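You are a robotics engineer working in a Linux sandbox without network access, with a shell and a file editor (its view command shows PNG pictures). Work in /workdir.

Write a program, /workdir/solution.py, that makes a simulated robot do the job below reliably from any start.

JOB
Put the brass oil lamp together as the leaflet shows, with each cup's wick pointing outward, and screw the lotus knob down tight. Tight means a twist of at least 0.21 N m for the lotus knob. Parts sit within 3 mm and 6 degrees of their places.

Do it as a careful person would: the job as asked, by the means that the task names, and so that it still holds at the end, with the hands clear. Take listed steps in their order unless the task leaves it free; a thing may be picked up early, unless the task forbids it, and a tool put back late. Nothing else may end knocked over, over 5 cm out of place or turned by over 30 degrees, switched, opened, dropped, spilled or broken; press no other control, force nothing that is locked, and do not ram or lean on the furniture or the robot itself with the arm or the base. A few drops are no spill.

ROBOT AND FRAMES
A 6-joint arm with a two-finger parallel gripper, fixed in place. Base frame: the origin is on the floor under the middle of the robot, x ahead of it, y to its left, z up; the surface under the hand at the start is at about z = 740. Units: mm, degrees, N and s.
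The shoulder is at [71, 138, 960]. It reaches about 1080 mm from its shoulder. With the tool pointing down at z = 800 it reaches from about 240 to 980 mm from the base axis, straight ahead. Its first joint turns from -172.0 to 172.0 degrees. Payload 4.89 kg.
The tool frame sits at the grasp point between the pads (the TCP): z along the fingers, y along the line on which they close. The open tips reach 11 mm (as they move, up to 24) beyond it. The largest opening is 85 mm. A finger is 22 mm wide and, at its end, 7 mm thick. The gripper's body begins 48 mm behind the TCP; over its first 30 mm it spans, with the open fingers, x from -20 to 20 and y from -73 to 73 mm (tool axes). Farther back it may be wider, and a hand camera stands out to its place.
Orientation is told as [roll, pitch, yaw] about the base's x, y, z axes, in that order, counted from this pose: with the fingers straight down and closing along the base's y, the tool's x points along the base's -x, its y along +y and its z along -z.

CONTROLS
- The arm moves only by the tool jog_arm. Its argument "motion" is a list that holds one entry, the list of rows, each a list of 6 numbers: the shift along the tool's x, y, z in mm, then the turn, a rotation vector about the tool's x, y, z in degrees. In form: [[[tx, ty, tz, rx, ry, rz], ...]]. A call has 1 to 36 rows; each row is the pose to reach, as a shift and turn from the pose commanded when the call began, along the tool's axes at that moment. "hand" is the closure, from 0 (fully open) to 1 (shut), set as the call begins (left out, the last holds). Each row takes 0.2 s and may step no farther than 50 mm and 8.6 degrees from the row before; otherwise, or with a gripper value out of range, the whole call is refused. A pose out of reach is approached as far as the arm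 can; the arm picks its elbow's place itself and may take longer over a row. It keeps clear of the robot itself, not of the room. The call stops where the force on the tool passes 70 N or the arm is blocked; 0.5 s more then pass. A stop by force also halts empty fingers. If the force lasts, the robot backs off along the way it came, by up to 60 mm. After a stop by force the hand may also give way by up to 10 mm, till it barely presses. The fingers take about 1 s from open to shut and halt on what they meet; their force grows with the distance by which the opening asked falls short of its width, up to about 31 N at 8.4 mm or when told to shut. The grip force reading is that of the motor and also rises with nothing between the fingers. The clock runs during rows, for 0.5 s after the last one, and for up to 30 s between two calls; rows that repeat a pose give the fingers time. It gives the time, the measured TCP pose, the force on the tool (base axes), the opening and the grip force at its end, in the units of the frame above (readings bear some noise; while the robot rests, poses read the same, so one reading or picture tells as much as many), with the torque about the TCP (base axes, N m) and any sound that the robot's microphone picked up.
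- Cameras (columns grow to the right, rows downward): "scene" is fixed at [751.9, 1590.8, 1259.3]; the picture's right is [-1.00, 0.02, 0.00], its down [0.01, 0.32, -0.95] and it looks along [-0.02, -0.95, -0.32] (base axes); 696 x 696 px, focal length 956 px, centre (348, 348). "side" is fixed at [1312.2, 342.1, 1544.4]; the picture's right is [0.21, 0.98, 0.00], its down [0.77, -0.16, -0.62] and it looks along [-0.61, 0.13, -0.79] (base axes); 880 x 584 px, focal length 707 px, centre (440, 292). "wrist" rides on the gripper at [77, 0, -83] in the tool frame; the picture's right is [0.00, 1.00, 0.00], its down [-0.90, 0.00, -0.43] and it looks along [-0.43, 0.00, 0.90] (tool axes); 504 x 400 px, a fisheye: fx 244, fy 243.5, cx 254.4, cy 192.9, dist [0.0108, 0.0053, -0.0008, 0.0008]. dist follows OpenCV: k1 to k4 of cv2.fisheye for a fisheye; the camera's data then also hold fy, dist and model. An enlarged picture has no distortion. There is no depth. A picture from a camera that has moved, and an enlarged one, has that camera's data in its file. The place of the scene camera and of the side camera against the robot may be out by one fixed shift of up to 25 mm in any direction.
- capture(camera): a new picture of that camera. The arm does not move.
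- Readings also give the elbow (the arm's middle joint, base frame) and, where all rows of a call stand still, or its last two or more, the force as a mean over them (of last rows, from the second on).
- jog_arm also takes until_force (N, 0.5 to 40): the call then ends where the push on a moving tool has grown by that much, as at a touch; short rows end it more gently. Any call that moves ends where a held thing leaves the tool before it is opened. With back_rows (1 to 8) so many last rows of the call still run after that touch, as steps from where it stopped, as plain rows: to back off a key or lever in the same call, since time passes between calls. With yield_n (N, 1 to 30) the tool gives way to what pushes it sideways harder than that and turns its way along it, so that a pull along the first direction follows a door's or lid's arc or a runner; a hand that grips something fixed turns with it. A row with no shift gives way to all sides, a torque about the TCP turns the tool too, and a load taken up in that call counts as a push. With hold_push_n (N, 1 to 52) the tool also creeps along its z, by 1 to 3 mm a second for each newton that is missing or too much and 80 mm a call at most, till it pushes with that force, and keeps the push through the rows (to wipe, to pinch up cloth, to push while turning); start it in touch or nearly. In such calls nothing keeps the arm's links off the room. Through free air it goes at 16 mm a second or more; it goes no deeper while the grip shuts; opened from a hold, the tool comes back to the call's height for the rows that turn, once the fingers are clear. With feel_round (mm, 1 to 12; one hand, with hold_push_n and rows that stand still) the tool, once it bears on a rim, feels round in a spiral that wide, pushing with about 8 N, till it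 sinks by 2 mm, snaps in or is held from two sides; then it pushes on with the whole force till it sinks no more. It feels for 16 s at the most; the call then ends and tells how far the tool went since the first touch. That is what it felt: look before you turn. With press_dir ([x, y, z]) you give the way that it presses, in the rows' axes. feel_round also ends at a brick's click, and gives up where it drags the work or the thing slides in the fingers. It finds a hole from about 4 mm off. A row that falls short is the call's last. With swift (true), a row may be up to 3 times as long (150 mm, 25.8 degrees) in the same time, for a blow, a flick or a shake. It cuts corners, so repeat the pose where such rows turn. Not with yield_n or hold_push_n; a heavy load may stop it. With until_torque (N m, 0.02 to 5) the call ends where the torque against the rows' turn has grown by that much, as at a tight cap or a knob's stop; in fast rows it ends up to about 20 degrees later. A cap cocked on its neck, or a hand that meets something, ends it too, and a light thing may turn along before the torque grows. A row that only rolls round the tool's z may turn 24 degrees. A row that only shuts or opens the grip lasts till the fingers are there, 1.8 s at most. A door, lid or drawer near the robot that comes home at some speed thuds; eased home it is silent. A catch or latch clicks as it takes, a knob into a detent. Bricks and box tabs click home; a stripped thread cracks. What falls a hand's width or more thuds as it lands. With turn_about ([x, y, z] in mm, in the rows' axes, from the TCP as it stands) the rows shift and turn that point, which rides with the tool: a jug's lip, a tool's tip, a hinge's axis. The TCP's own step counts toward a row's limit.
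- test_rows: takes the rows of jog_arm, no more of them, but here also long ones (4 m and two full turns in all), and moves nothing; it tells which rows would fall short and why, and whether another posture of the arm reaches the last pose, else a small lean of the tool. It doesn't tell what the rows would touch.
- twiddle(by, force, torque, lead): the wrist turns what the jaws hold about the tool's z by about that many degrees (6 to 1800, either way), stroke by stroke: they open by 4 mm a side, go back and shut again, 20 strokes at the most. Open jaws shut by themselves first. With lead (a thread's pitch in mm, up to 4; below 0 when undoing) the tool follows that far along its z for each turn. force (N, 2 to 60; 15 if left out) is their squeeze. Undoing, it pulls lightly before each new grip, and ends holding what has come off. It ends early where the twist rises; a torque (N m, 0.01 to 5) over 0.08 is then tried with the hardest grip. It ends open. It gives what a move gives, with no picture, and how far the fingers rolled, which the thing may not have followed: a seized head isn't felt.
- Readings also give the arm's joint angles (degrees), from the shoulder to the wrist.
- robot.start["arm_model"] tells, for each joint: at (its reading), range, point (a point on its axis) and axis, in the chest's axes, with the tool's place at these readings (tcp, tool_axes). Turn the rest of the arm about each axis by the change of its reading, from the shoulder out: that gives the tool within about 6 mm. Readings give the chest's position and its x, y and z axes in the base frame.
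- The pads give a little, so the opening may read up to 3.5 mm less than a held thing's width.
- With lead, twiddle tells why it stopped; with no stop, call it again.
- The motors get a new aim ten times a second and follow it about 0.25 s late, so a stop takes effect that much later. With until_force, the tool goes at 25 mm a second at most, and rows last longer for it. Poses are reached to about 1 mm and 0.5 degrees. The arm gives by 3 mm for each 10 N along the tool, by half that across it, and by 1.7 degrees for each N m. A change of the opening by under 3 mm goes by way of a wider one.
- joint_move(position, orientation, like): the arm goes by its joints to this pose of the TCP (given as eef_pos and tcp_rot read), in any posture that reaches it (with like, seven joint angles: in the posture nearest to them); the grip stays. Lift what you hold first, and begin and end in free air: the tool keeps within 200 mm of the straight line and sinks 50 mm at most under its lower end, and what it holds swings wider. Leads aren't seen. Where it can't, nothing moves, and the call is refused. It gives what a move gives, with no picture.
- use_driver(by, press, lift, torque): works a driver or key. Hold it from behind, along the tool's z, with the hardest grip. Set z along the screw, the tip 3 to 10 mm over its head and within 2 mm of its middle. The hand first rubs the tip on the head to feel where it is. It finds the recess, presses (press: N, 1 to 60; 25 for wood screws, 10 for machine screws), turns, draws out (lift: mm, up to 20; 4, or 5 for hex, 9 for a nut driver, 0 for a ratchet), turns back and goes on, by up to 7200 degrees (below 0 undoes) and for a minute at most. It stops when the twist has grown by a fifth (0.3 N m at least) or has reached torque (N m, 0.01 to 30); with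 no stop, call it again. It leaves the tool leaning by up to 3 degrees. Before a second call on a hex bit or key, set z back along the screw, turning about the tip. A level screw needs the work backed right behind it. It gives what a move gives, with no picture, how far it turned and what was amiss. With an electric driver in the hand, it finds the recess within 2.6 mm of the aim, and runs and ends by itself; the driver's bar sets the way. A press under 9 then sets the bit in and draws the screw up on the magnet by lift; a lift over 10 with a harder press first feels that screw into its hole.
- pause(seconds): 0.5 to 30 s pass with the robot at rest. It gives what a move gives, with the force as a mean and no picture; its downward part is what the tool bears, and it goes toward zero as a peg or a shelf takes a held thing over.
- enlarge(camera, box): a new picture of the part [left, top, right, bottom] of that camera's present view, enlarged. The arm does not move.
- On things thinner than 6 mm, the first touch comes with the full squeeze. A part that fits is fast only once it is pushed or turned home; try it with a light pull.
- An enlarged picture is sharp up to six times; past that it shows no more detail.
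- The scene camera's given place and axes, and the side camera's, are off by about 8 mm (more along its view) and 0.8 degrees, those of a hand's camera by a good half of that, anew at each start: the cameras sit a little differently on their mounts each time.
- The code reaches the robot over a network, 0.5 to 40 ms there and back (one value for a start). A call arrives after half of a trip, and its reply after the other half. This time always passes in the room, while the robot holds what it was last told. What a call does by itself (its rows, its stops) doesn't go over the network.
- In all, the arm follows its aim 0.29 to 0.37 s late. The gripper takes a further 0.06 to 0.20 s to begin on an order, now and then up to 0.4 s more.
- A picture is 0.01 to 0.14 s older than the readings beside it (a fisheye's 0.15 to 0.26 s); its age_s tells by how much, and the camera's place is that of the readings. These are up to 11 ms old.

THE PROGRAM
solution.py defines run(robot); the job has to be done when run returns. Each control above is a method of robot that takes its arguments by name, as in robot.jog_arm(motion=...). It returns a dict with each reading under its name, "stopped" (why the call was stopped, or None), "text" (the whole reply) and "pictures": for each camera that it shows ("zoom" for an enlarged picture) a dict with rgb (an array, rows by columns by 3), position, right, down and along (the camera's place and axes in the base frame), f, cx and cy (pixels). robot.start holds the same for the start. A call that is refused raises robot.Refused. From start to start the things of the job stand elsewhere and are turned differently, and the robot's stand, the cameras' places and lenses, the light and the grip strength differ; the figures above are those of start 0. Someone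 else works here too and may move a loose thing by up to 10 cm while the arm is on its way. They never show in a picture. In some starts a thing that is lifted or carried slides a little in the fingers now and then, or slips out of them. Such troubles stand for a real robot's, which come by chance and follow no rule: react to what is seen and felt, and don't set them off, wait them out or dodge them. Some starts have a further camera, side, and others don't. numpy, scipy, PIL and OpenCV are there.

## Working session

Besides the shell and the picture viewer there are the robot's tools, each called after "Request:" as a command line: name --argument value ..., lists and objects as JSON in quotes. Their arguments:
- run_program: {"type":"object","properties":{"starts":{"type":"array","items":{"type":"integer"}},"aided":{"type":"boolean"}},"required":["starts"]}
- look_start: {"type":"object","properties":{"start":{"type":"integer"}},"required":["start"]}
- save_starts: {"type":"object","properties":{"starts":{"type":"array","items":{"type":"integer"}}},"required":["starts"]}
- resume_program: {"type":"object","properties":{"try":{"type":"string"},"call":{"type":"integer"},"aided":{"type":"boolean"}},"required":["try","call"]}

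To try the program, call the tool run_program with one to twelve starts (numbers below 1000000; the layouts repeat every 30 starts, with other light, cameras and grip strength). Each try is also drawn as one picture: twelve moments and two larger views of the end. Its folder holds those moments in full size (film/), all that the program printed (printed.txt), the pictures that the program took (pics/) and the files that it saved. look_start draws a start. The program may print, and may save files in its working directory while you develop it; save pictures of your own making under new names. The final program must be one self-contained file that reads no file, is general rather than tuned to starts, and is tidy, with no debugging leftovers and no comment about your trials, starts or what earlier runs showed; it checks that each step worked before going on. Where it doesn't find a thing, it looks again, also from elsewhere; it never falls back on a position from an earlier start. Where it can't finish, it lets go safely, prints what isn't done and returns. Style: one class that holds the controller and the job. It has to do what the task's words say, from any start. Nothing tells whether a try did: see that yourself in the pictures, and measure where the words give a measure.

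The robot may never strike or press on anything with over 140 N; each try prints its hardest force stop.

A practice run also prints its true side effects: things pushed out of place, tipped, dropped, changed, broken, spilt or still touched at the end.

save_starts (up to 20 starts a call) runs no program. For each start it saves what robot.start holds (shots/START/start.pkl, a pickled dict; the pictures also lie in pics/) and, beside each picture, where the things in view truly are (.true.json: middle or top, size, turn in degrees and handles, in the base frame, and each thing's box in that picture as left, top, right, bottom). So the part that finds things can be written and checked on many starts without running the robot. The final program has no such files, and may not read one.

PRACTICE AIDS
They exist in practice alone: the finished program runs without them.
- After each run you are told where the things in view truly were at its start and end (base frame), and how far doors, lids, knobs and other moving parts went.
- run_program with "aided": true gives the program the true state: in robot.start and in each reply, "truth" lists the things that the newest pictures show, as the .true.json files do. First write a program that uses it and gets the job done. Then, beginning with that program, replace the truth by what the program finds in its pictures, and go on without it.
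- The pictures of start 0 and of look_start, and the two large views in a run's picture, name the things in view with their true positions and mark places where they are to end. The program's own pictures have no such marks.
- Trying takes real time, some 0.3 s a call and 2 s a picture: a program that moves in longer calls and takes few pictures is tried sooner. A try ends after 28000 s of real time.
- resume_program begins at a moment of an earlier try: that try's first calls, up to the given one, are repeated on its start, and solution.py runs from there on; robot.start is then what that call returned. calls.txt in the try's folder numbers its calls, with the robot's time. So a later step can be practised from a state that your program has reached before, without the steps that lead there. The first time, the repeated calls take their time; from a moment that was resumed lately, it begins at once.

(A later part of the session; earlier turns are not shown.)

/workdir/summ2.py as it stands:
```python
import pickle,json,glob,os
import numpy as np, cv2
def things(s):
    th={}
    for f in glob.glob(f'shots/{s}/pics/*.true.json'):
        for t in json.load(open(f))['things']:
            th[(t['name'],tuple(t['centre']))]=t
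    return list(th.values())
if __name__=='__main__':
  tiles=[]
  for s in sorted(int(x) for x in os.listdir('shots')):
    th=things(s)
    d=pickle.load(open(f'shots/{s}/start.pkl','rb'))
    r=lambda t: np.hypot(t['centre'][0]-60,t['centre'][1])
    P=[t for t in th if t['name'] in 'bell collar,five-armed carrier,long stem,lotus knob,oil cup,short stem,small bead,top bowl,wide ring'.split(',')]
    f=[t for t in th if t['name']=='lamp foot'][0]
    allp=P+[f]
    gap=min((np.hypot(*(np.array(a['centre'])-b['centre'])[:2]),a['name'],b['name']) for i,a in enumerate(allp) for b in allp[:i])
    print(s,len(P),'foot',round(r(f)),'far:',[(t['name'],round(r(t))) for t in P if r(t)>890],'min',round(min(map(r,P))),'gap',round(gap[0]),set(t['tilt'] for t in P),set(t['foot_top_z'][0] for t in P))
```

```bash
cd /workdir && sed -n 270,450p runs/051_start140/calls.txt | tr '\n' ';'; echo; ls runs/051_start140/pics | grep png | tr '\n' ' '; cat geo.py
```

```text
270 467.4 s jog_arm;271 470.2 s jog_arm;272 470.2 s enlarge;273 473.6 s jog_arm;274 476.0 s jog_arm;275 478.4 s jog_arm;276 478.4 s enlarge;277 481.8 s jog_arm;278 483.2 s jog_arm;279 484.8 s jog_arm;280 486.2 s jog_arm;281 487.2 s jog_arm;282 489.8 s pause;283 490.5 s jog_arm;284 491.3 s jog_arm;285 492.9 s jog_arm;286 496.3 s jog_arm;287 498.1 s jog_arm;288 498.2 s capture;289 501.0 s jog_arm;290 501.1 s capture;291 504.5 s jog_arm;292 504.5 s capture;293 507.6 s jog_arm;294 507.6 s capture;295 510.9 s jog_arm;296 510.9 s capture;297 514.2 s jog_arm;298 514.2 s capture;299 517.5 s jog_arm;300 517.5 s capture;301 520.6 s jog_arm;302 520.6 s capture;303 524.0 s jog_arm;304 524.1 s capture;305 526.9 s jog_arm;306 527.0 s capture;307 532.3 s jog_arm;308 537.7 s jog_arm;309 537.8 s enlarge;310 543.2 s jog_arm;311 548.4 s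 jog_arm;312 548.5 s enlarge;313 548.5 s enlarge;314 552.0 s jog_arm;315 552.0 s enlarge;316 552.1 s enlarge;317 557.8 s jog_arm;318 557.8 s enlarge;319 557.9 s enlarge;320 557.9 s enlarge;321 558.0 s enlarge;322 558.0 s enlarge;323 561.5 s jog_arm;324 561.5 s enlarge;325 561.6 s enlarge;326 561.6 s enlarge;327 561.7 s enlarge;328 561.8 s enlarge;329 564.6 s jog_arm;330 564.6 s enlarge;331 567.9 s jog_arm;332 568.0 s enlarge;333 573.0 s jog_arm;334 573.1 s enlarge;335 578.2 s jog_arm;336 578.2 s enlarge;337 578.3 s enlarge;338 586.9 s jog_arm;339 588.1 s jog_arm;340 590.3 s jog_arm;341 592.5 s jog_arm;342 592.6 s enlarge;343 594.6 s jog_arm;344 594.7 s enlarge;345 604.1 s jog_arm;346 606.7 s jog_arm;347 612.9 s jog_arm;348 613.0 s enlarge;349 616.3 s jog_arm;350 617.7 s jog_arm;351 619.1 s jog_arm;352 620.5 s jog_arm;353 621.5 s jog_arm;354 623.2 s jog_arm;355 624.2 s jog_arm;356 625.8 s jog_arm;357 625.8 s enlarge;358 627.4 s jog_arm;359 628.4 s jog_arm;360 629.4 s jog_arm;361 631.6 s jog_arm;362 632.6 s jog_arm;363 633.8 s jog_arm;364 634.8 s jog_arm;365 640.3 s jog_arm;366 643.5 s jog_arm;367 643.5 s enlarge;368 648.9 s pause;369 650.9 s jog_arm;370 650.9 s capture;371 653.8 s jog_arm;372 653.8 s capture;373 657.3 s jog_arm;374 657.3 s capture;375 660.1 s jog_arm;376 660.2 s capture;377 663.4 s jog_arm;378 663.5 s capture;379 666.7 s jog_arm;380 666.8 s capture;381 670.0 s jog_arm;382 670.0 s capture;383 673.1 s jog_arm;384 673.1 s capture;385 676.6 s jog_arm;386 676.6 s capture;387 679.5 s jog_arm;388 679.5 s capture;389 684.9 s jog_arm;390 690.3 s jog_arm;391 690.3 s enlarge;392 695.8 s jog_arm;393 701.0 s jog_arm;394 701.0 s enlarge;395 701.1 s enlarge;396 704.5 s jog_arm;397 704.6 s enlarge;398 704.6 s enlarge;399 710.3 s jog_arm;400 710.3 s enlarge;401 710.4 s enlarge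;402 710.4 s enlarge;403 710.5 s enlarge;404 714.0 s jog_arm;405 714.0 s enlarge;406 714.1 s enlarge;407 714.1 s enlarge;408 714.2 s enlarge;409 714.2 s enlarge;410 717.1 s jog_arm;411 717.1 s enlarge;412 720.4 s jog_arm;413 720.5 s enlarge;414 726.0 s jog_arm;415 729.6 s jog_arm;416 729.6 s enlarge;417 729.7 s enlarge;418 729.8 s enlarge;419 738.5 s jog_arm;420 739.8 s jog_arm;421 742.0 s jog_arm;422 744.2 s jog_arm;423 744.2 s enlarge;424 750.3 s jog_arm;425 752.1 s jog_arm;426 755.7 s jog_arm;427 755.7 s enlarge;428 759.4 s jog_arm;429 759.4 s enlarge;430 762.7 s jog_arm;431 762.7 s enlarge;432 763.8 s jog_arm;433 765.6 s jog_arm;434 767.6 s jog_arm;435 767.6 s enlarge;436 775.6 s jog_arm;437 778.0 s jog_arm;438 778.1 s enlarge;439 781.5 s jog_arm;440 781.6 s enlarge;441 785.0 s jog_arm;442 785.1 s enlarge;443 789.8 s jog_arm;444 789.8 s enlarge;445 794.8 s pause;446 798.6 s jog_arm;447 802.9 s jog_arm;448 804.9 s jog_arm;449 804.9 s capture;450 807.8 s jog_arm;
000_scene.png 000_side.png 000_wrist.png 002_scene.png 006_wrist.png 007_zoom.png 010_wrist.png 012_wrist.png 014_wrist.png 017_wrist.png 019_wrist.png 021_wrist.png 022_zoom.png 025_wrist.png 027_wrist.png 028_zoom.png 031_wrist.png 033_wrist.png 034_zoom.png 037_wrist.png 039_wrist.png 040_zoom.png 043_wrist.png 045_wrist.png 047_wrist.png 050_wrist.png 052_wrist.png 054_wrist.png 055_zoom.png 058_wrist.png 061_zoom.png 064_zoom.png 067_zoom.png 069_zoom.png 072_zoom.png 074_zoom.png 077_zoom.png 084_zoom.png 087_wrist.png 089_wrist.png 092_wrist.png 094_wrist.png 097_wrist.png 099_wrist.png 101_wrist.png 104_wrist.png 106_wrist.png 108_wrist.png 111_zoom.png 112_zoom.png 113_zoom.png 114_zoom.png 115_zoom.png 117_zoom.png 118_zoom.png 119_zoom.png 120_zoom.png 121_zoom.png 122_zoom.png 125_zoom.png 126_zoom.png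 127_zoom.png 128_zoom.png 129_zoom.png 130_zoom.png 131_zoom.png 133_zoom.png 134_zoom.png 135_zoom.png 136_zoom.png 137_zoom.png 138_zoom.png 140_zoom.png 141_zoom.png 144_zoom.png 146_zoom.png 147_zoom.png 150_zoom.png 160_zoom.png 169_zoom.png 172_zoom.png 182_zoom.png 191_zoom.png 196_zoom.png 206_zoom.png 215_zoom.png 217_zoom.png 227_zoom.png 232_zoom.png 241_zoom.png 243_zoom.png 246_zoom.png 257_zoom.png 268_zoom.png 270_zoom.png 280_zoom.png 288_zoom.png 290_zoom.png 300_zoom.png 312_zoom.png 316_zoom.png 329_wrist.png 331_wrist.png 333_wrist.png 336_wrist.png 338_wrist.png 340_wrist.png 342_wrist.png 344_wrist.png 346_wrist.png 348_wrist.png 352_zoom.png 355_zoom.png 356_zoom.png 358_zoom.png 359_zoom.png 361_zoom.png 362_zoom.png 363_zoom.png 364_zoom.png 365_zoom.png 367_zoom.png 368_zoom.png 369_zoom.png 370_zoom.png 371_zoom.png 373_zoom.png 376_zoom.png 378_zoom.png 380_zoom.png 381_zoom.png 386_zoom.png 388_zoom.png 393_zoom.png 402_zoom.png 413_zoom.png 416_wrist.png 418_wrist.png 420_wrist.png 422_wrist.png 424_wrist.png 426_wrist.png 428_wrist.png 430_wrist.png 433_wrist.png 435_wrist.png 438_zoom.png 441_zoom.png 442_zoom.png 444_zoom.png 445_zoom.png 447_zoom.png 448_zoom.png 449_zoom.png 450_zoom.png 453_zoom.png 454_zoom.png 455_zoom.png 456_zoom.png 457_zoom.png 459_zoom.png 461_zoom.png 464_zoom.png 465_zoom.png 466_zoom.png 471_zoom.png 476_zoom.png 478_zoom.png 480_zoom.png 484_zoom.png 487_zoom.png 489_zoom.png 491_zoom.png 493_zoom.png 499_wrist.png 501_wrist.png 503_wrist.png 505_wrist.png 507_wrist.png 509_wrist.png 511_wrist.png 513_wrist.png 515_wrist.png 517_wrist.png 521_zoom.png 524_zoom.png 525_zoom.png 527_zoom.png 528_zoom.png 530_zoom.png 531_zoom.png 532_zoom.png 533_zoom.png 535_zoom.png 536_zoom.png 537_zoom.png 538_zoom.png 539_zoom.png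 541_zoom.png 544_zoom.png 545_zoom.png 546_zoom.png 552_zoom.png 556_zoom.png 558_zoom.png 560_zoom.png 562_zoom.png 565_zoom.png 567_zoom.png 569_zoom.png 572_zoom.png 577_wrist.png 579_wrist.png 581_wrist.png 583_wrist.png 585_wrist.png 587_wrist.png 589_wrist.png 591_wrist.png 593_wrist.png 595_wrist.png 599_zoom.png 602_zoom.png 604_zoom.png 606_zoom.png 607_zoom.png 608_zoom.png 610_zoom.png 611_zoom.png 612_zoom.png 613_zoom.png 614_zoom.png 616_zoom.png 618_zoom.png 620_zoom.png 621_zoom.png 623_zoom.png 628_zoom.png 632_zoom.png 634_zoom.png 636_zoom.png 640_zoom.png 643_zoom.png 645_zoom.png 647_zoom.png 649_zoom.png 655_wrist.png 657_wrist.png 659_wrist.png 661_wrist.png 663_wrist.png 665_wrist.png 667_wrist.png 669_wrist.png 671_wrist.png 673_wrist.png 676_zoom.png 680_zoom.png 682_zoom.png 684_zoom.png 685_zoom.png 686_zoom.png 688_zoom.png 689_zoom.png 690_zoom.png 692_zoom.png 693_zoom.png 695_zoom.png 696_zoom.png 698_zoom.png 700_zoom.png 704_zoom.png 706_zoom.png 720_zoom.png 728_wrist.png 731_wrist.png 733_wrist.png 735_wrist.png 737_wrist.png 739_wrist.png 741_wrist.png 743_wrist.png 745_wrist.png 747_wrist.png 750_zoom.png 753_zoom.png 754_zoom.png 756_zoom.png 757_zoom.png 759_zoom.png 760_zoom.png 761_zoom.png 762_zoom.png 764_zoom.png 765_zoom.png 766_zoom.png 767_zoom.png 768_zoom.png 770_zoom.png 774_zoom.png 775_zoom.png 776_zoom.png 780_zoom.png 782_zoom.png 784_zoom.png 788_zoom.png 791_zoom.png 793_zoom.png 795_zoom.png 797_zoom.png """Puts the brass oil lamp together as its leaflet shows and screws the lotus knob tight."""
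from collections import Counter
from contextlib import suppress
from copy import deepcopy
from functools import partial
from itertools import product
from types import SimpleNamespace

import cv2
import numpy as np
from scipy.ndimage import distance_transform_edt, maximum_filter
from scipy.spatial import ConvexHull, cKDTree
from scipy.spatial.transform import Rotation

UP = np.array([0, 0, 1.])
DOWN = np.diag([-1., 1, -1])
SHOULDER = np.array([60, 0, 960.])
TABLE = 740.


class Record(SimpleNamespace):
    """A bundle of named values that equals only itself."""
    __eq__, __ne__ = object.__eq__, object.__ne__


# ---------------------------------------------------------------- the robot's geometry

def turn(vector):
    return Rotation.from_rotvec(vector, degrees=True).as_matrix()


def rotvec(axes):
    return Rotation.from_matrix(axes).as_rotvec(degrees=True)


def wrap(angle):
    return (np.asarray(angle) + 180) % 360 - 180


def bearing(vector):
    return np.degrees(np.arctan2(vector[..., 1], vector[..., 0]))


def heading(angle):
    angle = np.radians(angle)
    return np.stack([np.cos(angle), np.sin(angle), 0 * angle], -1)


def span(vector):
    """Length of a vector as seen from above."""
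    return np.hypot(vector[..., 0], vector[..., 1])


def tool_axes(yaw, tilt):
    """Tool axes with the fingers leaning by tilt towards the bearing yaw and the camera behind them."""
    yaw, tilt = np.broadcast_arrays(yaw, tilt)
    return Rotation.from_euler('ZY', np.stack([yaw, -tilt], -1), degrees=True).as_matrix() @ DOWN


def posture(places, axes):
    """For tool poses: swing, elbow and roll angles, and the arm's links as balls (centres, radii)."""
    z = axes[:, :, 2]
    wrist = places - 242 * z - SHOULDER
    swing = bearing(wrist) - np.degrees(np.arcsin(np.clip(134 / span(wrist), -1, 1)))
    out, side = heading(swing), heading(swing + 90)
    link = np.cross(z, side)
    link /= np.linalg.norm(link, axis=1, keepdims=True)
    fore = wrist - 100 * link
    r, h = (fore * out).sum(1), fore[:, 2]
    bend = np.arccos(np.clip((r * r + h * h - 425 ** 2 - 392 ** 2) / (2 * 425 * 392), -1, 1))
    lean = np.arctan2(r, h) - np.arctan2(392 * np.sin(bend), 425 + 392 * np.cos(bend))
    elbow = 425 * (np.sin(lean)[:, None] * out + np.cos(lean)[:, None] * UP)
    x = axes[:, :, 0]
    roll = np.arctan2((np.cross(x, link) * z).sum(1), -(link * x).sum(1))
    end = fore - 127 * side
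    links = [(138 * side, elbow + 138 * side, 45, 16), (elbow + 138 * side, elbow + 152 * side, 87, 2),
             (elbow + 7 * side, elbow + 70 * side, 62, 2), (elbow + 7 * side, end, 38, 16), (end, end, 66, 1),
             (fore, wrist, 60, 3), (wrist, wrist + 110 * z, 42, 6)]
    centres = np.concatenate([np.linspace(a, b, n, axis=1) for a, b, _, n in links], 1) + SHOULDER
    radii = np.concatenate([np.full(n, radius) for _, _, radius, n in links])
    return swing, np.degrees(bend), np.degrees(roll), centres, radii


def finger_tip(width):
    """How far the finger tips reach beyond the TCP at this opening."""
    return np.sqrt(57.5 ** 2 - (width / 2 - 5.5) ** 2) - 33


def hand(width):
    """The hand as balls in the tool frame: x, y, z, radius and the room wanted round each."""
    y, tip = width / 2, finger_tip(width)
    knuckle = (y + 26, tip - 51)
    bars = []
    for s in (-1, 1):
        bars += [((x, s * (y + 3.5), tip - 3.5), (x, s * (y + 3.5), tip - 17), 3.5, 5) for x in (-7.5, 0, 7.5)]
        for x in (-6, 6):
            bars += [((x, s * (y + 6.5), tip - 24), (x, s * (y + 8), tip - 44), 7, 6),
                     ((x, s * (y + 16), tip - 47), (x, s * knuckle[0], knuckle[1]), 7, 8),
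                     ((x, s * knuckle[0], knuckle[1] - 12), (x, s * 60, -80), 9, 8)]
        bars += [((x, s * (y + 8), tip - 44), (x, s * 16, -66), 6, 6) for x in (-14, 14)]
    bars += [((0, -24, -82), (0, 24, -82), 22, 6), ((0, 0, -112), (0, 0, -130), 39, 6),
             ((-49, -12, -87), (-49, 12, -87), 5, 6), ((-39, 0, -99), (-39, 0, -106), 17, 6),
             ((82, 0, -94), (82, 0, -95), 19, 8), ((40, 0, -117), (66, 0, -104), 10, 8)]
    return np.array([(*p, radius, room) for a, b, radius, room in bars
                     for p in np.linspace(a, b, 2 + int(np.linalg.norm(np.subtract(a, b)) / radius / 1.6))])


def leg(start, end, mm=32, degrees=7):
    """Poses from start to end, swinging round the robot and rolling the way that the wrist allows."""
    (p0, a0), (p1, a1) = start, end
    swing, _, roll, _, _ = posture(np.array([p0, p1]), np.array([a0, a1]))
    spin = bearing(a1[:, 1]) - bearing(a0[:, 1])
    spin += 360 * np.round((wrap(swing[1] - swing[0]) - (roll[1] - roll[0]) - spin) / 360)
    lean = rotvec(turn(-spin * UP) @ a1 @ a0.T)
    polar = np.array([(span(p - SHOULDER), bearing(p - SHOULDER), p[2]) for p in (p0, p1)])
    change = polar[1] - polar[0]
    change[1] = wrap(change[1])
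    length = np.linalg.norm(change * [1, np.radians(polar[:, 0].max()), 1])
    count = int(1 + max(length / mm, np.hypot(spin, np.linalg.norm(lean)) / degrees))
    share = np.arange(1, count + 1)[:, None] / count
    radius, angle, z = (polar[0] + share * change).T
    places = SHOULDER * [1, 1, 0] + radius[:, None] * heading(angle) + z[:, None] * UP
    return places, turn(share * spin * UP) @ turn(share * lean) @ a0


def path(poses, step):
    legs = [leg(a, b, mm=step, degrees=step / 4) for a, b in zip(poses, poses[1:])]
    return np.concatenate([p for p, _ in legs]), np.concatenate([a for _, a in legs])


def find_route(start, end, margin):
    """The shortest of many ways between two poses whose margin is good, else the best to be had: (poses, margin)."""
    best, best_margin = [start, end], margin([start, end], 12)
    if best_margin > -.1:
        return best, best_margin
    random, (places, axes), routes = np.random.default_rng(0), leg(start, end, mm=10, degrees=2), []
    for bold in np.linspace(0, 1, 250):
        top, route = max(start[0][2], end[0][2]) + random.uniform(-20, 40 + 170 * bold), [start, end]
        for i, j in np.sort(random.beta(.35, .35, (2, 2)) * (len(places) - 1), 0).round().astype(int):
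            via = places[i] + random.normal(0, 110 * bold ** 2, 3) * [1, 1, 0]
            route.insert(-1, (via + (top - via[2]) * min(random.uniform(0, 3), 1) * UP, axes[j if bold > .5 else i]))
        routes.append(route)
    routes.sort(key=lambda route: np.linalg.norm(np.diff([place for place, _ in route], axis=0), axis=1).sum())
    routes += [[start, *((place, tool_axes(bearing(frame[:, 1]) - 90, 0)) for place, frame in route[1:-1]), end]
               for route in routes[::2]]  # the same ways with the fingers straight down
    best_margin = -np.inf
    for i in range(850):
        size = random.uniform(.2, 1)
        route = routes[i] if i < len(routes) else [start, *((
            place + random.normal(0, 30 * size, 3), turn(random.normal(0, 8 * size, 3)) @ frame)
            for place, frame in best[1:-1]), end]
        if margin(route, 60) > best_margin and (found := margin(route, 12)) > best_margin:
            best, best_margin = route, found
        if best_margin > -.1 - i / 3000:
            break
    return best, best_margin
```

```bash
cd /workdir && P=runs/051_start140/pics; python3 - <<'EOF'
import cv2,numpy as np
P='runs/051_start140/pics/'
ids=[316,386,388,393,402,471,476,478,480,484,487,489,491,552,556,558,560,562,565,567,569,628,632,634,636,640,643,645,647,704,706,720,780,782,784,788,791,793,795,797]
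ims=[]
for i in ids:
    im=cv2.imread(f'{P}{i}_zoom.png'); im=cv2.resize(im,(200,200),interpolation=cv2.INTER_AREA); cv2.putText(im,str(i),(4,14),0,.5,(0,255,255),1); ims.append(im)
cv2.imwrite('v/t140.png',np.vstack([np.hstack(ims[i:i+8]) for i in range(0,40,8)]))
EOF
```

```text
(no output)
```

View /workdir/v/t140.png

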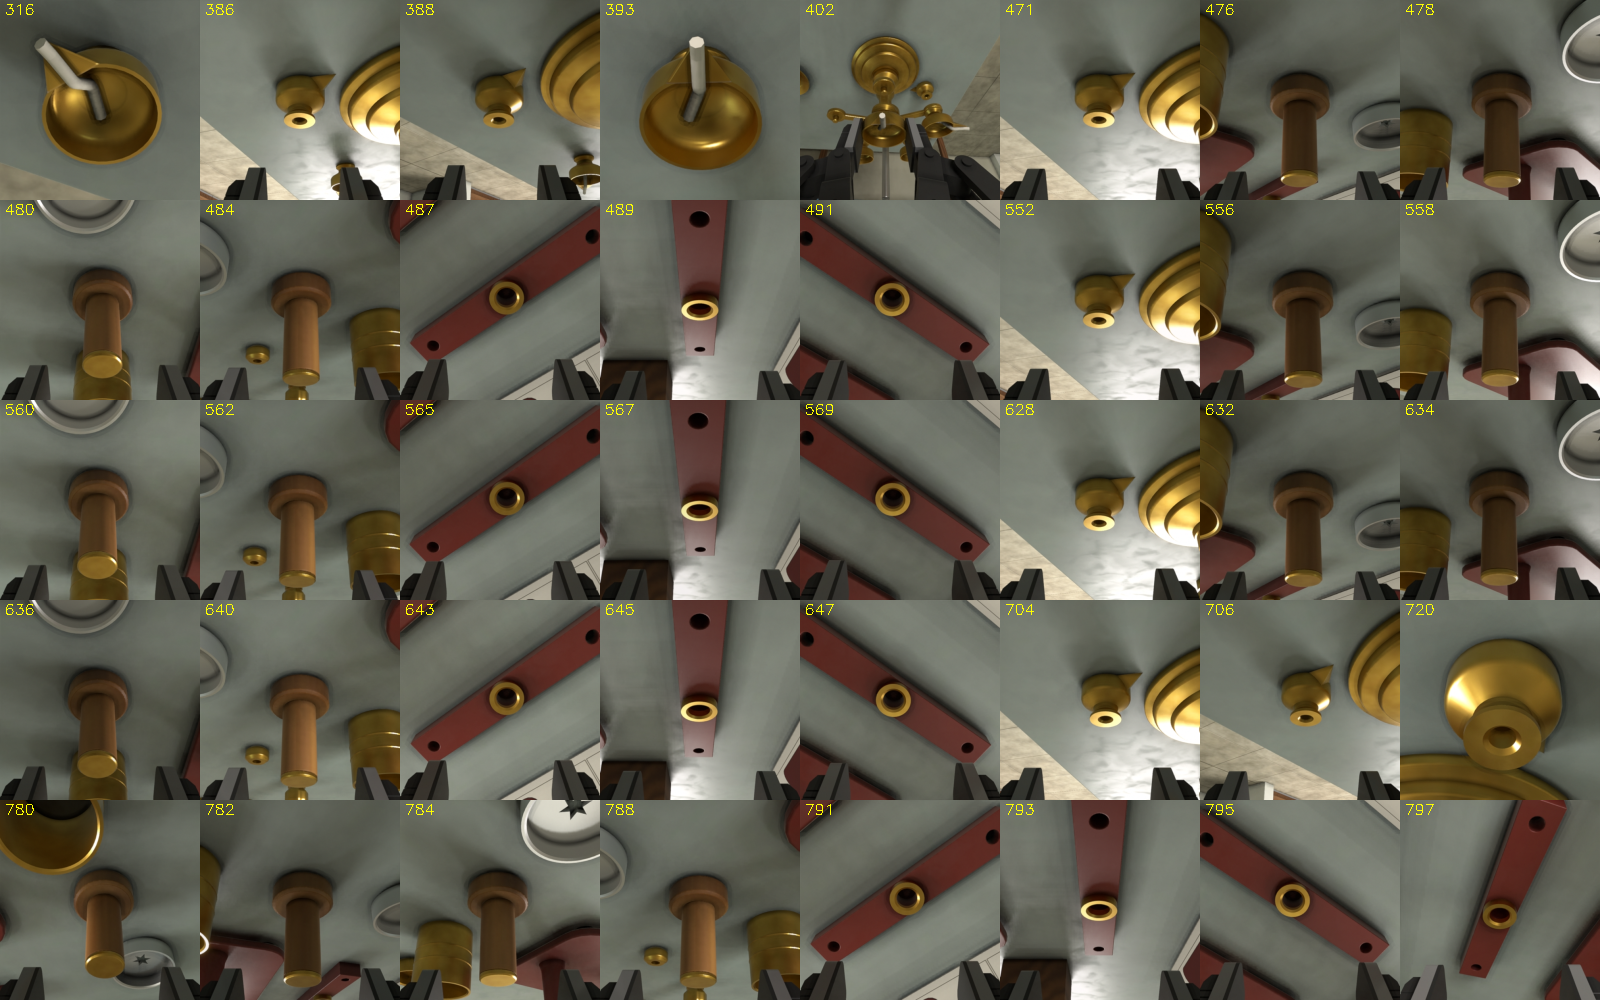

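```bash
cd /workdir && sed -n 125,168p runs/051_start142/calls.txt | tr '\n' ';'; echo; ls runs/051_start142/pics | grep png | sed -n 60,110p | tr '\n' ' '; echo; sed -n 640,668p runs/051_start140/calls.txt | tr '\n' ';'
```

```text
125 178.4 s jog_arm;126 178.4 s enlarge;127 181.9 s jog_arm;128 183.4 s jog_arm;129 185.4 s jog_arm;130 187.0 s jog_arm;131 188.1 s jog_arm;132 193.5 s jog_arm;133 195.5 s jog_arm;134 197.7 s jog_arm;135 198.8 s jog_arm;136 199.9 s jog_arm;137 210.3 s jog_arm;138 215.8 s jog_arm;139 216.9 s jog_arm;140 220.1 s jog_arm;141 220.1 s enlarge;142 223.8 s jog_arm;143 225.3 s jog_arm;144 227.8 s jog_arm;145 228.7 s jog_arm;146 230.0 s jog_arm;147 232.8 s jog_arm;148 233.9 s jog_arm;149 235.7 s jog_arm;150 235.7 s enlarge;151 237.3 s jog_arm;152 240.1 s jog_arm;153 241.1 s jog_arm;154 241.1 s enlarge;155 242.2 s jog_arm;156 245.5 s jog_arm;157 253.9 s jog_arm;158 255.5 s jog_arm;159 257.1 s jog_arm;160 259.2 s jog_arm;161 264.8 s jog_arm;162 264.8 s enlarge;163 267.3 s pause;164 271.5 s jog_arm;165 271.6 s capture;166 274.5 s jog_arm;167 274.6 s capture;168 278.3 s jog_arm;
126_zoom.png 127_zoom.png 129_zoom.png 130_zoom.png 132_zoom.png 133_zoom.png 134_zoom.png 135_zoom.png 138_zoom.png 139_zoom.png 141_zoom.png 142_zoom.png 143_zoom.png 144_zoom.png 145_zoom.png 146_zoom.png 148_zoom.png 149_zoom.png 152_zoom.png 170_zoom.png 181_zoom.png 185_zoom.png 194_zoom.png 198_wrist.png 200_wrist.png 202_wrist.png 205_wrist.png 207_wrist.png 209_wrist.png 211_wrist.png 213_wrist.png 216_wrist.png 218_wrist.png 220_zoom.png 222_zoom.png 223_zoom.png 224_zoom.png 225_zoom.png 226_zoom.png 227_zoom.png 228_zoom.png 229_zoom.png 231_zoom.png 232_zoom.png 233_zoom.png 234_zoom.png 235_zoom.png 236_zoom.png 238_zoom.png 240_zoom.png 241_zoom.png 
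```

```bash
cd /workdir && python3 - <<'EOF'
import cv2,numpy as np
P='runs/051_start142/pics/'
ids=[152,170,181,185,194,220]
ims=[]
for i in ids:
    im=cv2.imread(f'{P}{i}_zoom.png'); im=cv2.resize(im,(300,300),interpolation=cv2.INTER_AREA); cv2.putText(im,str(i),(4,14),0,.5,(0,255,255),1); ims.append(im)
cv2.imwrite('v/t142.png',np.vstack([np.hstack(ims[i:i+3]) for i in range(0,6,3)]))
EOF
cat runs/051_start140/pics/704_zoom.json; cat mc.py | head -70; cat dev_fault.py dev_tip.py | head -90; cat harness.py | head -60
```

```text
{"position": [424.0, 760.2, 872.7], "right": [-0.3088, -0.9511, -0.0016], "down": [-0.4552, 0.1463, 0.8784], "along": [-0.8351, 0.272, -0.4781], "f": 762.9, "cx": 242.4, "cy": 333.6, "age_s": 0.192}"""offline Monte-Carlo: a part falls somewhere; can the planner recover it?  mc.py first last"""
import time
from harness import *
import replay
W=pickle.load(open('v/worlds.pkl','rb'))
class MC(Sim):
    def __init__(s,st):
        w=W[st]; s.foot=w['foot']; s.rim=w['rim']; s.cloud=w['cloud']; s.clutter=w['clutter']; s.slid=[]
        s.leaflets=[Record(name='leaflet',axes=a,place=p,skin=np.r_[BOARD,SOLE]) for a,p in w['leaflets']]
        s.loose=[thing(*x) for x in w['loose']]
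        s.built=[]; s.held=None; s.last=None; s.emptied=[]; s.troubles=Counter(); s.tight=False; s.level=None; s.out=[]
        s.p=s.overhead(s.foot,0); s.state={'gripper_width':85}
    def put(s,seat,axes): s.down=thing(s.held.name,axes,seat.place); super().put(seat,axes)
    def carried(s): return LampBuilder.carried(s)
    def examine(s,stranger):
        p=s.down; k=KIT[p.name]; tilt=np.degrees(np.arccos(np.clip(p.axes[2,2],-1,1)))
        to=0 if tilt<k.steady else min(k.rests,key=lambda r:abs(r-tilt))
        axes=turn((to-tilt)*heading(bearing(p.axes[:,2])+90))@p.axes
        s.loose=without(s.loose,stranger)+[laid(p.name,axes,stranger.place)]; s.out.append(f'->{to}')
def laid(name,axes,at):
    pts=KIT[name].skin@axes.T
    return thing(name,axes,at-np.r_[pts.mean(0)[:2],pts[:,2].min()])
def case(seed):
    g=np.random.default_rng(seed); st=g.choice(sorted(W)); s=MC(st); k=g.integers(13)
    for name in ORDER[:k+1]:
        part=s.standing(name)[g.integers(len(s.standing(name)))]; s.loose=without(s.loose,part); s.emptied.append(part.place); seat=s.next_seat(name)
        if len(s.built)<k: s.built.append(thing(name,turn((seat.yaw or 0)*UP),seat.place))
    others=cKDTree(np.r_[points_of(s.loose+s.lamp()+s.leaflets),s.clutter]); kind=KIT[name]
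    while 1:
        share=0 if g.random()<.5 else g.random()
        at=part.place+share*(s.foot-part.place)+g.normal(0,45+45*share,3); at[2]=s.foot[2]
        tilt=0 if g.random()<(.85 if name in(CARRIER,BOWL) else .3) else g.choice(kind.rests)
        p=laid(name,turn(g.uniform(0,360)*UP)@turn([tilt,0,0])@turn(g.uniform(0,360)*UP),at)
        if s.inland(at[None])[0]>10 and others.query(points_of([p]))[0].min()>2 and span(at-s.foot)>70 and all(off_sole((at-l.place)@l.axes)>0 for l in s.leaflets): break
    s.loose.append(p); s.info=f"{seed} L{st} {name} t{tilt} r{span(at-SHOULDER):.0f} foot{span(at-s.foot):.0f} "+' '.join(f'{n}{cKDTree(x).query(points_of([p]))[0].min():.0f}' for n,x in(('cl',s.clutter),('pa',points_of(s.loose[:-1])),('le',points_of(s.leaflets))) if len(x) and cKDTree(x).query(points_of([p]))[0].min()<45)
    return s,p
def recover(s,p):
    name=p.name
    for _ in range(2):
        s.stand_up_fallen()
    if without(s.parts(),*s.standing()): return f'STUCK {s.plan_righting(without(s.parts(),*s.standing())[0]).room:.1f}'
    if name==CUP:
        while len(s.standing(CUP))>1: s.loose=without(s.loose,s.standing(CUP)[0])
    s.add(name); return 'ok'
if __name__=='__main__':
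  for seed in (range(*map(int,sys.argv[1].split('-'))) if '-' in sys.argv[1] else map(int,sys.argv[1].split(','))):
    s,p=case(seed); t0=time.time()
    try: r=recover(s,p)
    except Trouble as e: r='TROUBLE '+str(e)
    print(s.info,'=>',r,f'{time.time()-t0:.0f}s','|','; '.join(s.out),flush=True)
class Faulty(Dev):
    fuse=None; drops=0
    def take(s,way):
        rng=np.random.default_rng(int(abs(way.part.place[0])*1000)+s.n()); name=way.part.name
        p={BEAD:.8,CUP:.2,KNOB:.5,BOWL:.3,SHORT_STEM:.5,RING:.6}.get(name,.2)
        again=any(k[0]==len(s.built) for k,v in s.troubles.items() if v)
        s.fuse=int(rng.integers(1,10)) if rng.random()<p and not again and upright(way.part) else None
        super().take(way)
    def enter(s,seat,axes): s.fuse=None; super().enter(seat,axes)
    def follow(s,places,axes,rest=0,start=None,**o):
        if s.held and s.fuse is not None and not o:
            if s.fuse<len(places):
                k=s.fuse; s.fuse=None
                if k: super().follow(places[:k],axes[:k])
                held=s.held; log('DROP',held.name,R(s.carried().place-s.foot,0)); print('DROP',held.name,R(s.carried().place-s.foot,0)); s.held=None
                super().follow(places[k:],axes[k:],rest,hand=1-min(held.width+9,85)/85)
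                s.held=held; s.fingers(held.width-4); log('still held'); return True
            s.fuse-=len(places)
        return super().follow(places,axes,rest,start,**o)
def run(robot):
    s=Faulty(Tape(robot)); s.robot.out=open('calls.pkl','wb')
    try: s.build()
    except Exception: print(traceback.format_exc()[-700:])
    finally: finish(s,robot)
    print('tilts',[(t['name'][-6:],t['tilt']) for t in s.robot.truth.values() if t['name'] in ORDER and t['tilt']>3])
_holds=holds; MODE=[0]
def holds(part):
    h=_holds(part); k=KIT[part.name]
    if MODE[0]==1 and not h[-1][-1]: return h[-1:]
    if MODE[0]==2 and len(h)<4: return [(h[0][0]+180,k.belly,k.girth,180-h[0][3],True)]
    return h
def run(robot):
    s=Dev(Tape(robot)); s.robot.out=open('calls.pkl','wb'); rng=np.random.default_rng(abs(int(robot.start['eef_pos'][0]*10)))
    def fallen(): return without(s.parts(),*s.standing())
    def state(name):
        p=s.loose[-1]; t=s.near(name,p.place+10*UP)
        return f"{t['tilt']}"+('' if p.name else '?')
    try:
        for _ in range(3):
            try: s.survey(); s.take_stock(0); break
            except Trouble as e: print(e)
        names=[CUP,CUP,COLLAR,*rng.permutation([LONG_STEM,SHORT_STEM,KNOB])[:2],rng.choice([RING,BEAD,BOWL])]
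        for name in map(str,rng.permutation(names)):
          o=[name]
          try:
            way=s.plan(s.standing(name),tilts=(36,))
            if way.room<.5: continue
            s.take(way); yaw=bearing(way.axes[:,1])-90
            s.held.axes=s.held.axes.copy(); axes=tool_axes(yaw,-52)@tool_axes(yaw,36).T@way.part.axes
            s.set_down(axes); s.loose[-1]=stranger_at(points_of(s.loose[-1:]).mean(0)*[1,1,0]+s.foot[2]*UP)
            t=s.near(name,s.loose[-1].place+10*UP); s.loose[-1].place=np.r_[t['centre'][:2],s.foot[2]]
            s.examine(s.loose[-1]); o.append('laid '+state(name))
            MODE[0]=rng.choice([0,1,2] if name in(CUP,COLLAR,LONG_STEM) else [0,1])
            for i in range(5):
                if not fallen(): break
                way=s.plan_righting(fallen()[0]); m=MODE[0]; MODE[0]=0
                if way.room<0: o.append('no room'); continue
                s.move_aside(way); o.append(f"{'  EI'[m+1]}{np.degrees(np.arccos(np.clip(way.end[2,2],-1,1))):.0f}>"+state(name))
            if s.missing(): raise Trouble('lost')
          except Trouble as e:
            MODE[0]=0; o.append(str(e)); s.troubles[0,str(e)]+=1
            try: s.back_off(); s.take_stock(0); s.stand_up_fallen(); o.append(f'then {len(fallen())} fallen, missing {s.missing()}')
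            except Trouble as e: o.append(str(e)); s.back_off(); s.take_stock(0)
            s.troubles.clear()
          print(*o,sep=' | ')
    except Exception: print(traceback.format_exc()[-700:])
    finally: finish(s,robot)
"""plans whole jobs offline with the true layouts"""
import time
from replay import *
from summ2 import things
LF=pickle.load(open('leaflets.pkl','rb'))
MAPS={int(k.split('start')[1]):v for k,v in pickle.load(open('v/clouds2.pkl','rb')).items()}
def sheet(t,foot):
    n=heading(t['yaw']+90); c=np.array(t['centre'])
    if (foot-c)@n<0: n=-n
    return Record(name='leaflet',axes=turn(bearing(n)*UP),place=c*[1,1,0]+740*UP-52*n,skin=np.r_[BOARD,SOLE])
class Sim(LampBuilder):
    def __init__(s,st):
        th=things(st); s.foot=origin([t for t in th if t['name']=='lamp foot'][0])
        s.leaflets=[sheet(t,s.foot) for t in LF[st%30]]; s.slid=[]
        s.clutter=np.vstack([NOTHING]+[np.vstack([circle(t['size'][0]/2,z,24) for z in np.arange(745,t['foot_top_z'][1]+1,5)])+np.array(t['centre'])*[1,1,0] for t in th if t['name'] not in KIT and t['name'] not in('leaflet','lamp foot')])
        s.loose=[thing(t['name'],turn((t['yaw']-90*(t['name']==CARRIER))*UP),origin(t)) for t in th if t['name'] in KIT]
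        s.built=[]; s.held=None; s.last=None; s.emptied=[]; s.troubles=Counter(); s.tight=False; s.level=None; s.out=[]; s.low=9
        s.rim=ConvexHull(np.r_[points_of(s.loose+s.leaflets),s.clutter][:,:2]).equations; s.rim[:,2]-=15
        if st in MAPS:
            import replay; replay.stereo=lambda c:c.astype(float); s.aimed=lambda v:v; s.map_obstacles([[c] for c in MAPS[st][0]])
        s.p=s.overhead(s.foot,0); s.state={'gripper_width':85}
    def pose(s): return s.p
    def go(s,p,a,rest=0,hand=None):
        if hand is not None: s.state['gripper_width']=85*(1-hand)
        pl,ax=leg(s.p,(p,a),mm=10,degrees=3)
        if sys._getframe(1).f_code.co_name=='travel':
            r=s.room(s.obstacles(),pl,ax,s.body(),0).min()
            if r<.8: s.out.append(f'(path {r:.1f})')
        s.p=(p,a)
    def take(s,way):
        if way.room<.95: s.out.append(f'{way.part.name} r{span(way.part.place-SHOULDER):.0f} room {way.room:.2f} t{-np.degrees(np.arcsin(way.axes[2,0])):.0f}')
        s.approach(way); part=way.part; s.p=(part.place+way.offset,way.axes); s.state['gripper_width']=way.width; tcp,tool=s.p
        s.held=thing(part.name,tool.T@part.axes,(part.place-tcp)@tool); s.held.width=way.width
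        s.loose=without(s.loose,part); s.emptied.append(part.place); s.withdraw()
    def put(s,seat,axes):
        s.travel(*s.holding(seat.place+(max(seat.depth,10)+25)*UP,axes))
        if seat.depth: s.built.append(thing(s.held.name,axes,seat.place))
        else: s.out.append(f'aside {s.held.name} {span(seat.place-s.emptied[-1]):.0f}')
        s.held=None; s.state['gripper_width']+=11
    def slide(s,l,pinch,axes,place):
        s.out.append(f'SLIDE {np.round((place-l.place)@l.axes)[:2]} {rotvec(axes@l.axes.T)[2]:.0f} pinch {pinch.at[1]} inland {s.inland((place+64*axes[:,0])[None])[0]:.0f}')
        s.travel(l.place+l.axes@pinch.at+70*UP,l.axes@pinch.axes,70); l.axes,l.place=axes,place; s.p=(place+axes@pinch.at+70*UP,axes@pinch.axes)
    def shift_leaflet(s,l,way):
        t=time.time(); r=super().shift_leaflet(l,way); s.out.append(f'({r} {time.time()-t:.0f}s)'); return r
    def check_rod(s): s.travel(*s.overhead(s.foot,60))
    def check_pegs(s): s.travel(*s.overhead(s.foot,150,tilt=-6,back=-68,height=310))
    def set_wicks(s,l):
        r=min(s.plan([c]).room for c in s.cups())
        if r<.7: s.out.append(f'twist{len(l)} room {r:.1f}')
    def tighten(s):
        knob=s.built[-1]; knob.place=knob.place+4*UP; t=s.knob_tilts(); w=s.plan([knob],tilts=t); s.approach(w); s.tight=True
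        if t[0] or w.room<1: s.out.append(f'knob tilt {t} {w.room:.1f}')
if __name__=='__main__':
  for st in map(int,sys.argv[1:]):
    s=Sim(st); t0=time.time()
    try: s.assemble()
    except Trouble as e: s.out.append('TROUBLE '+str(e))
    print(st,f'r{span(s.foot-SHOULDER):.0f} {time.time()-t0:.0f}s','; '.join(s.out),flush=True)
```

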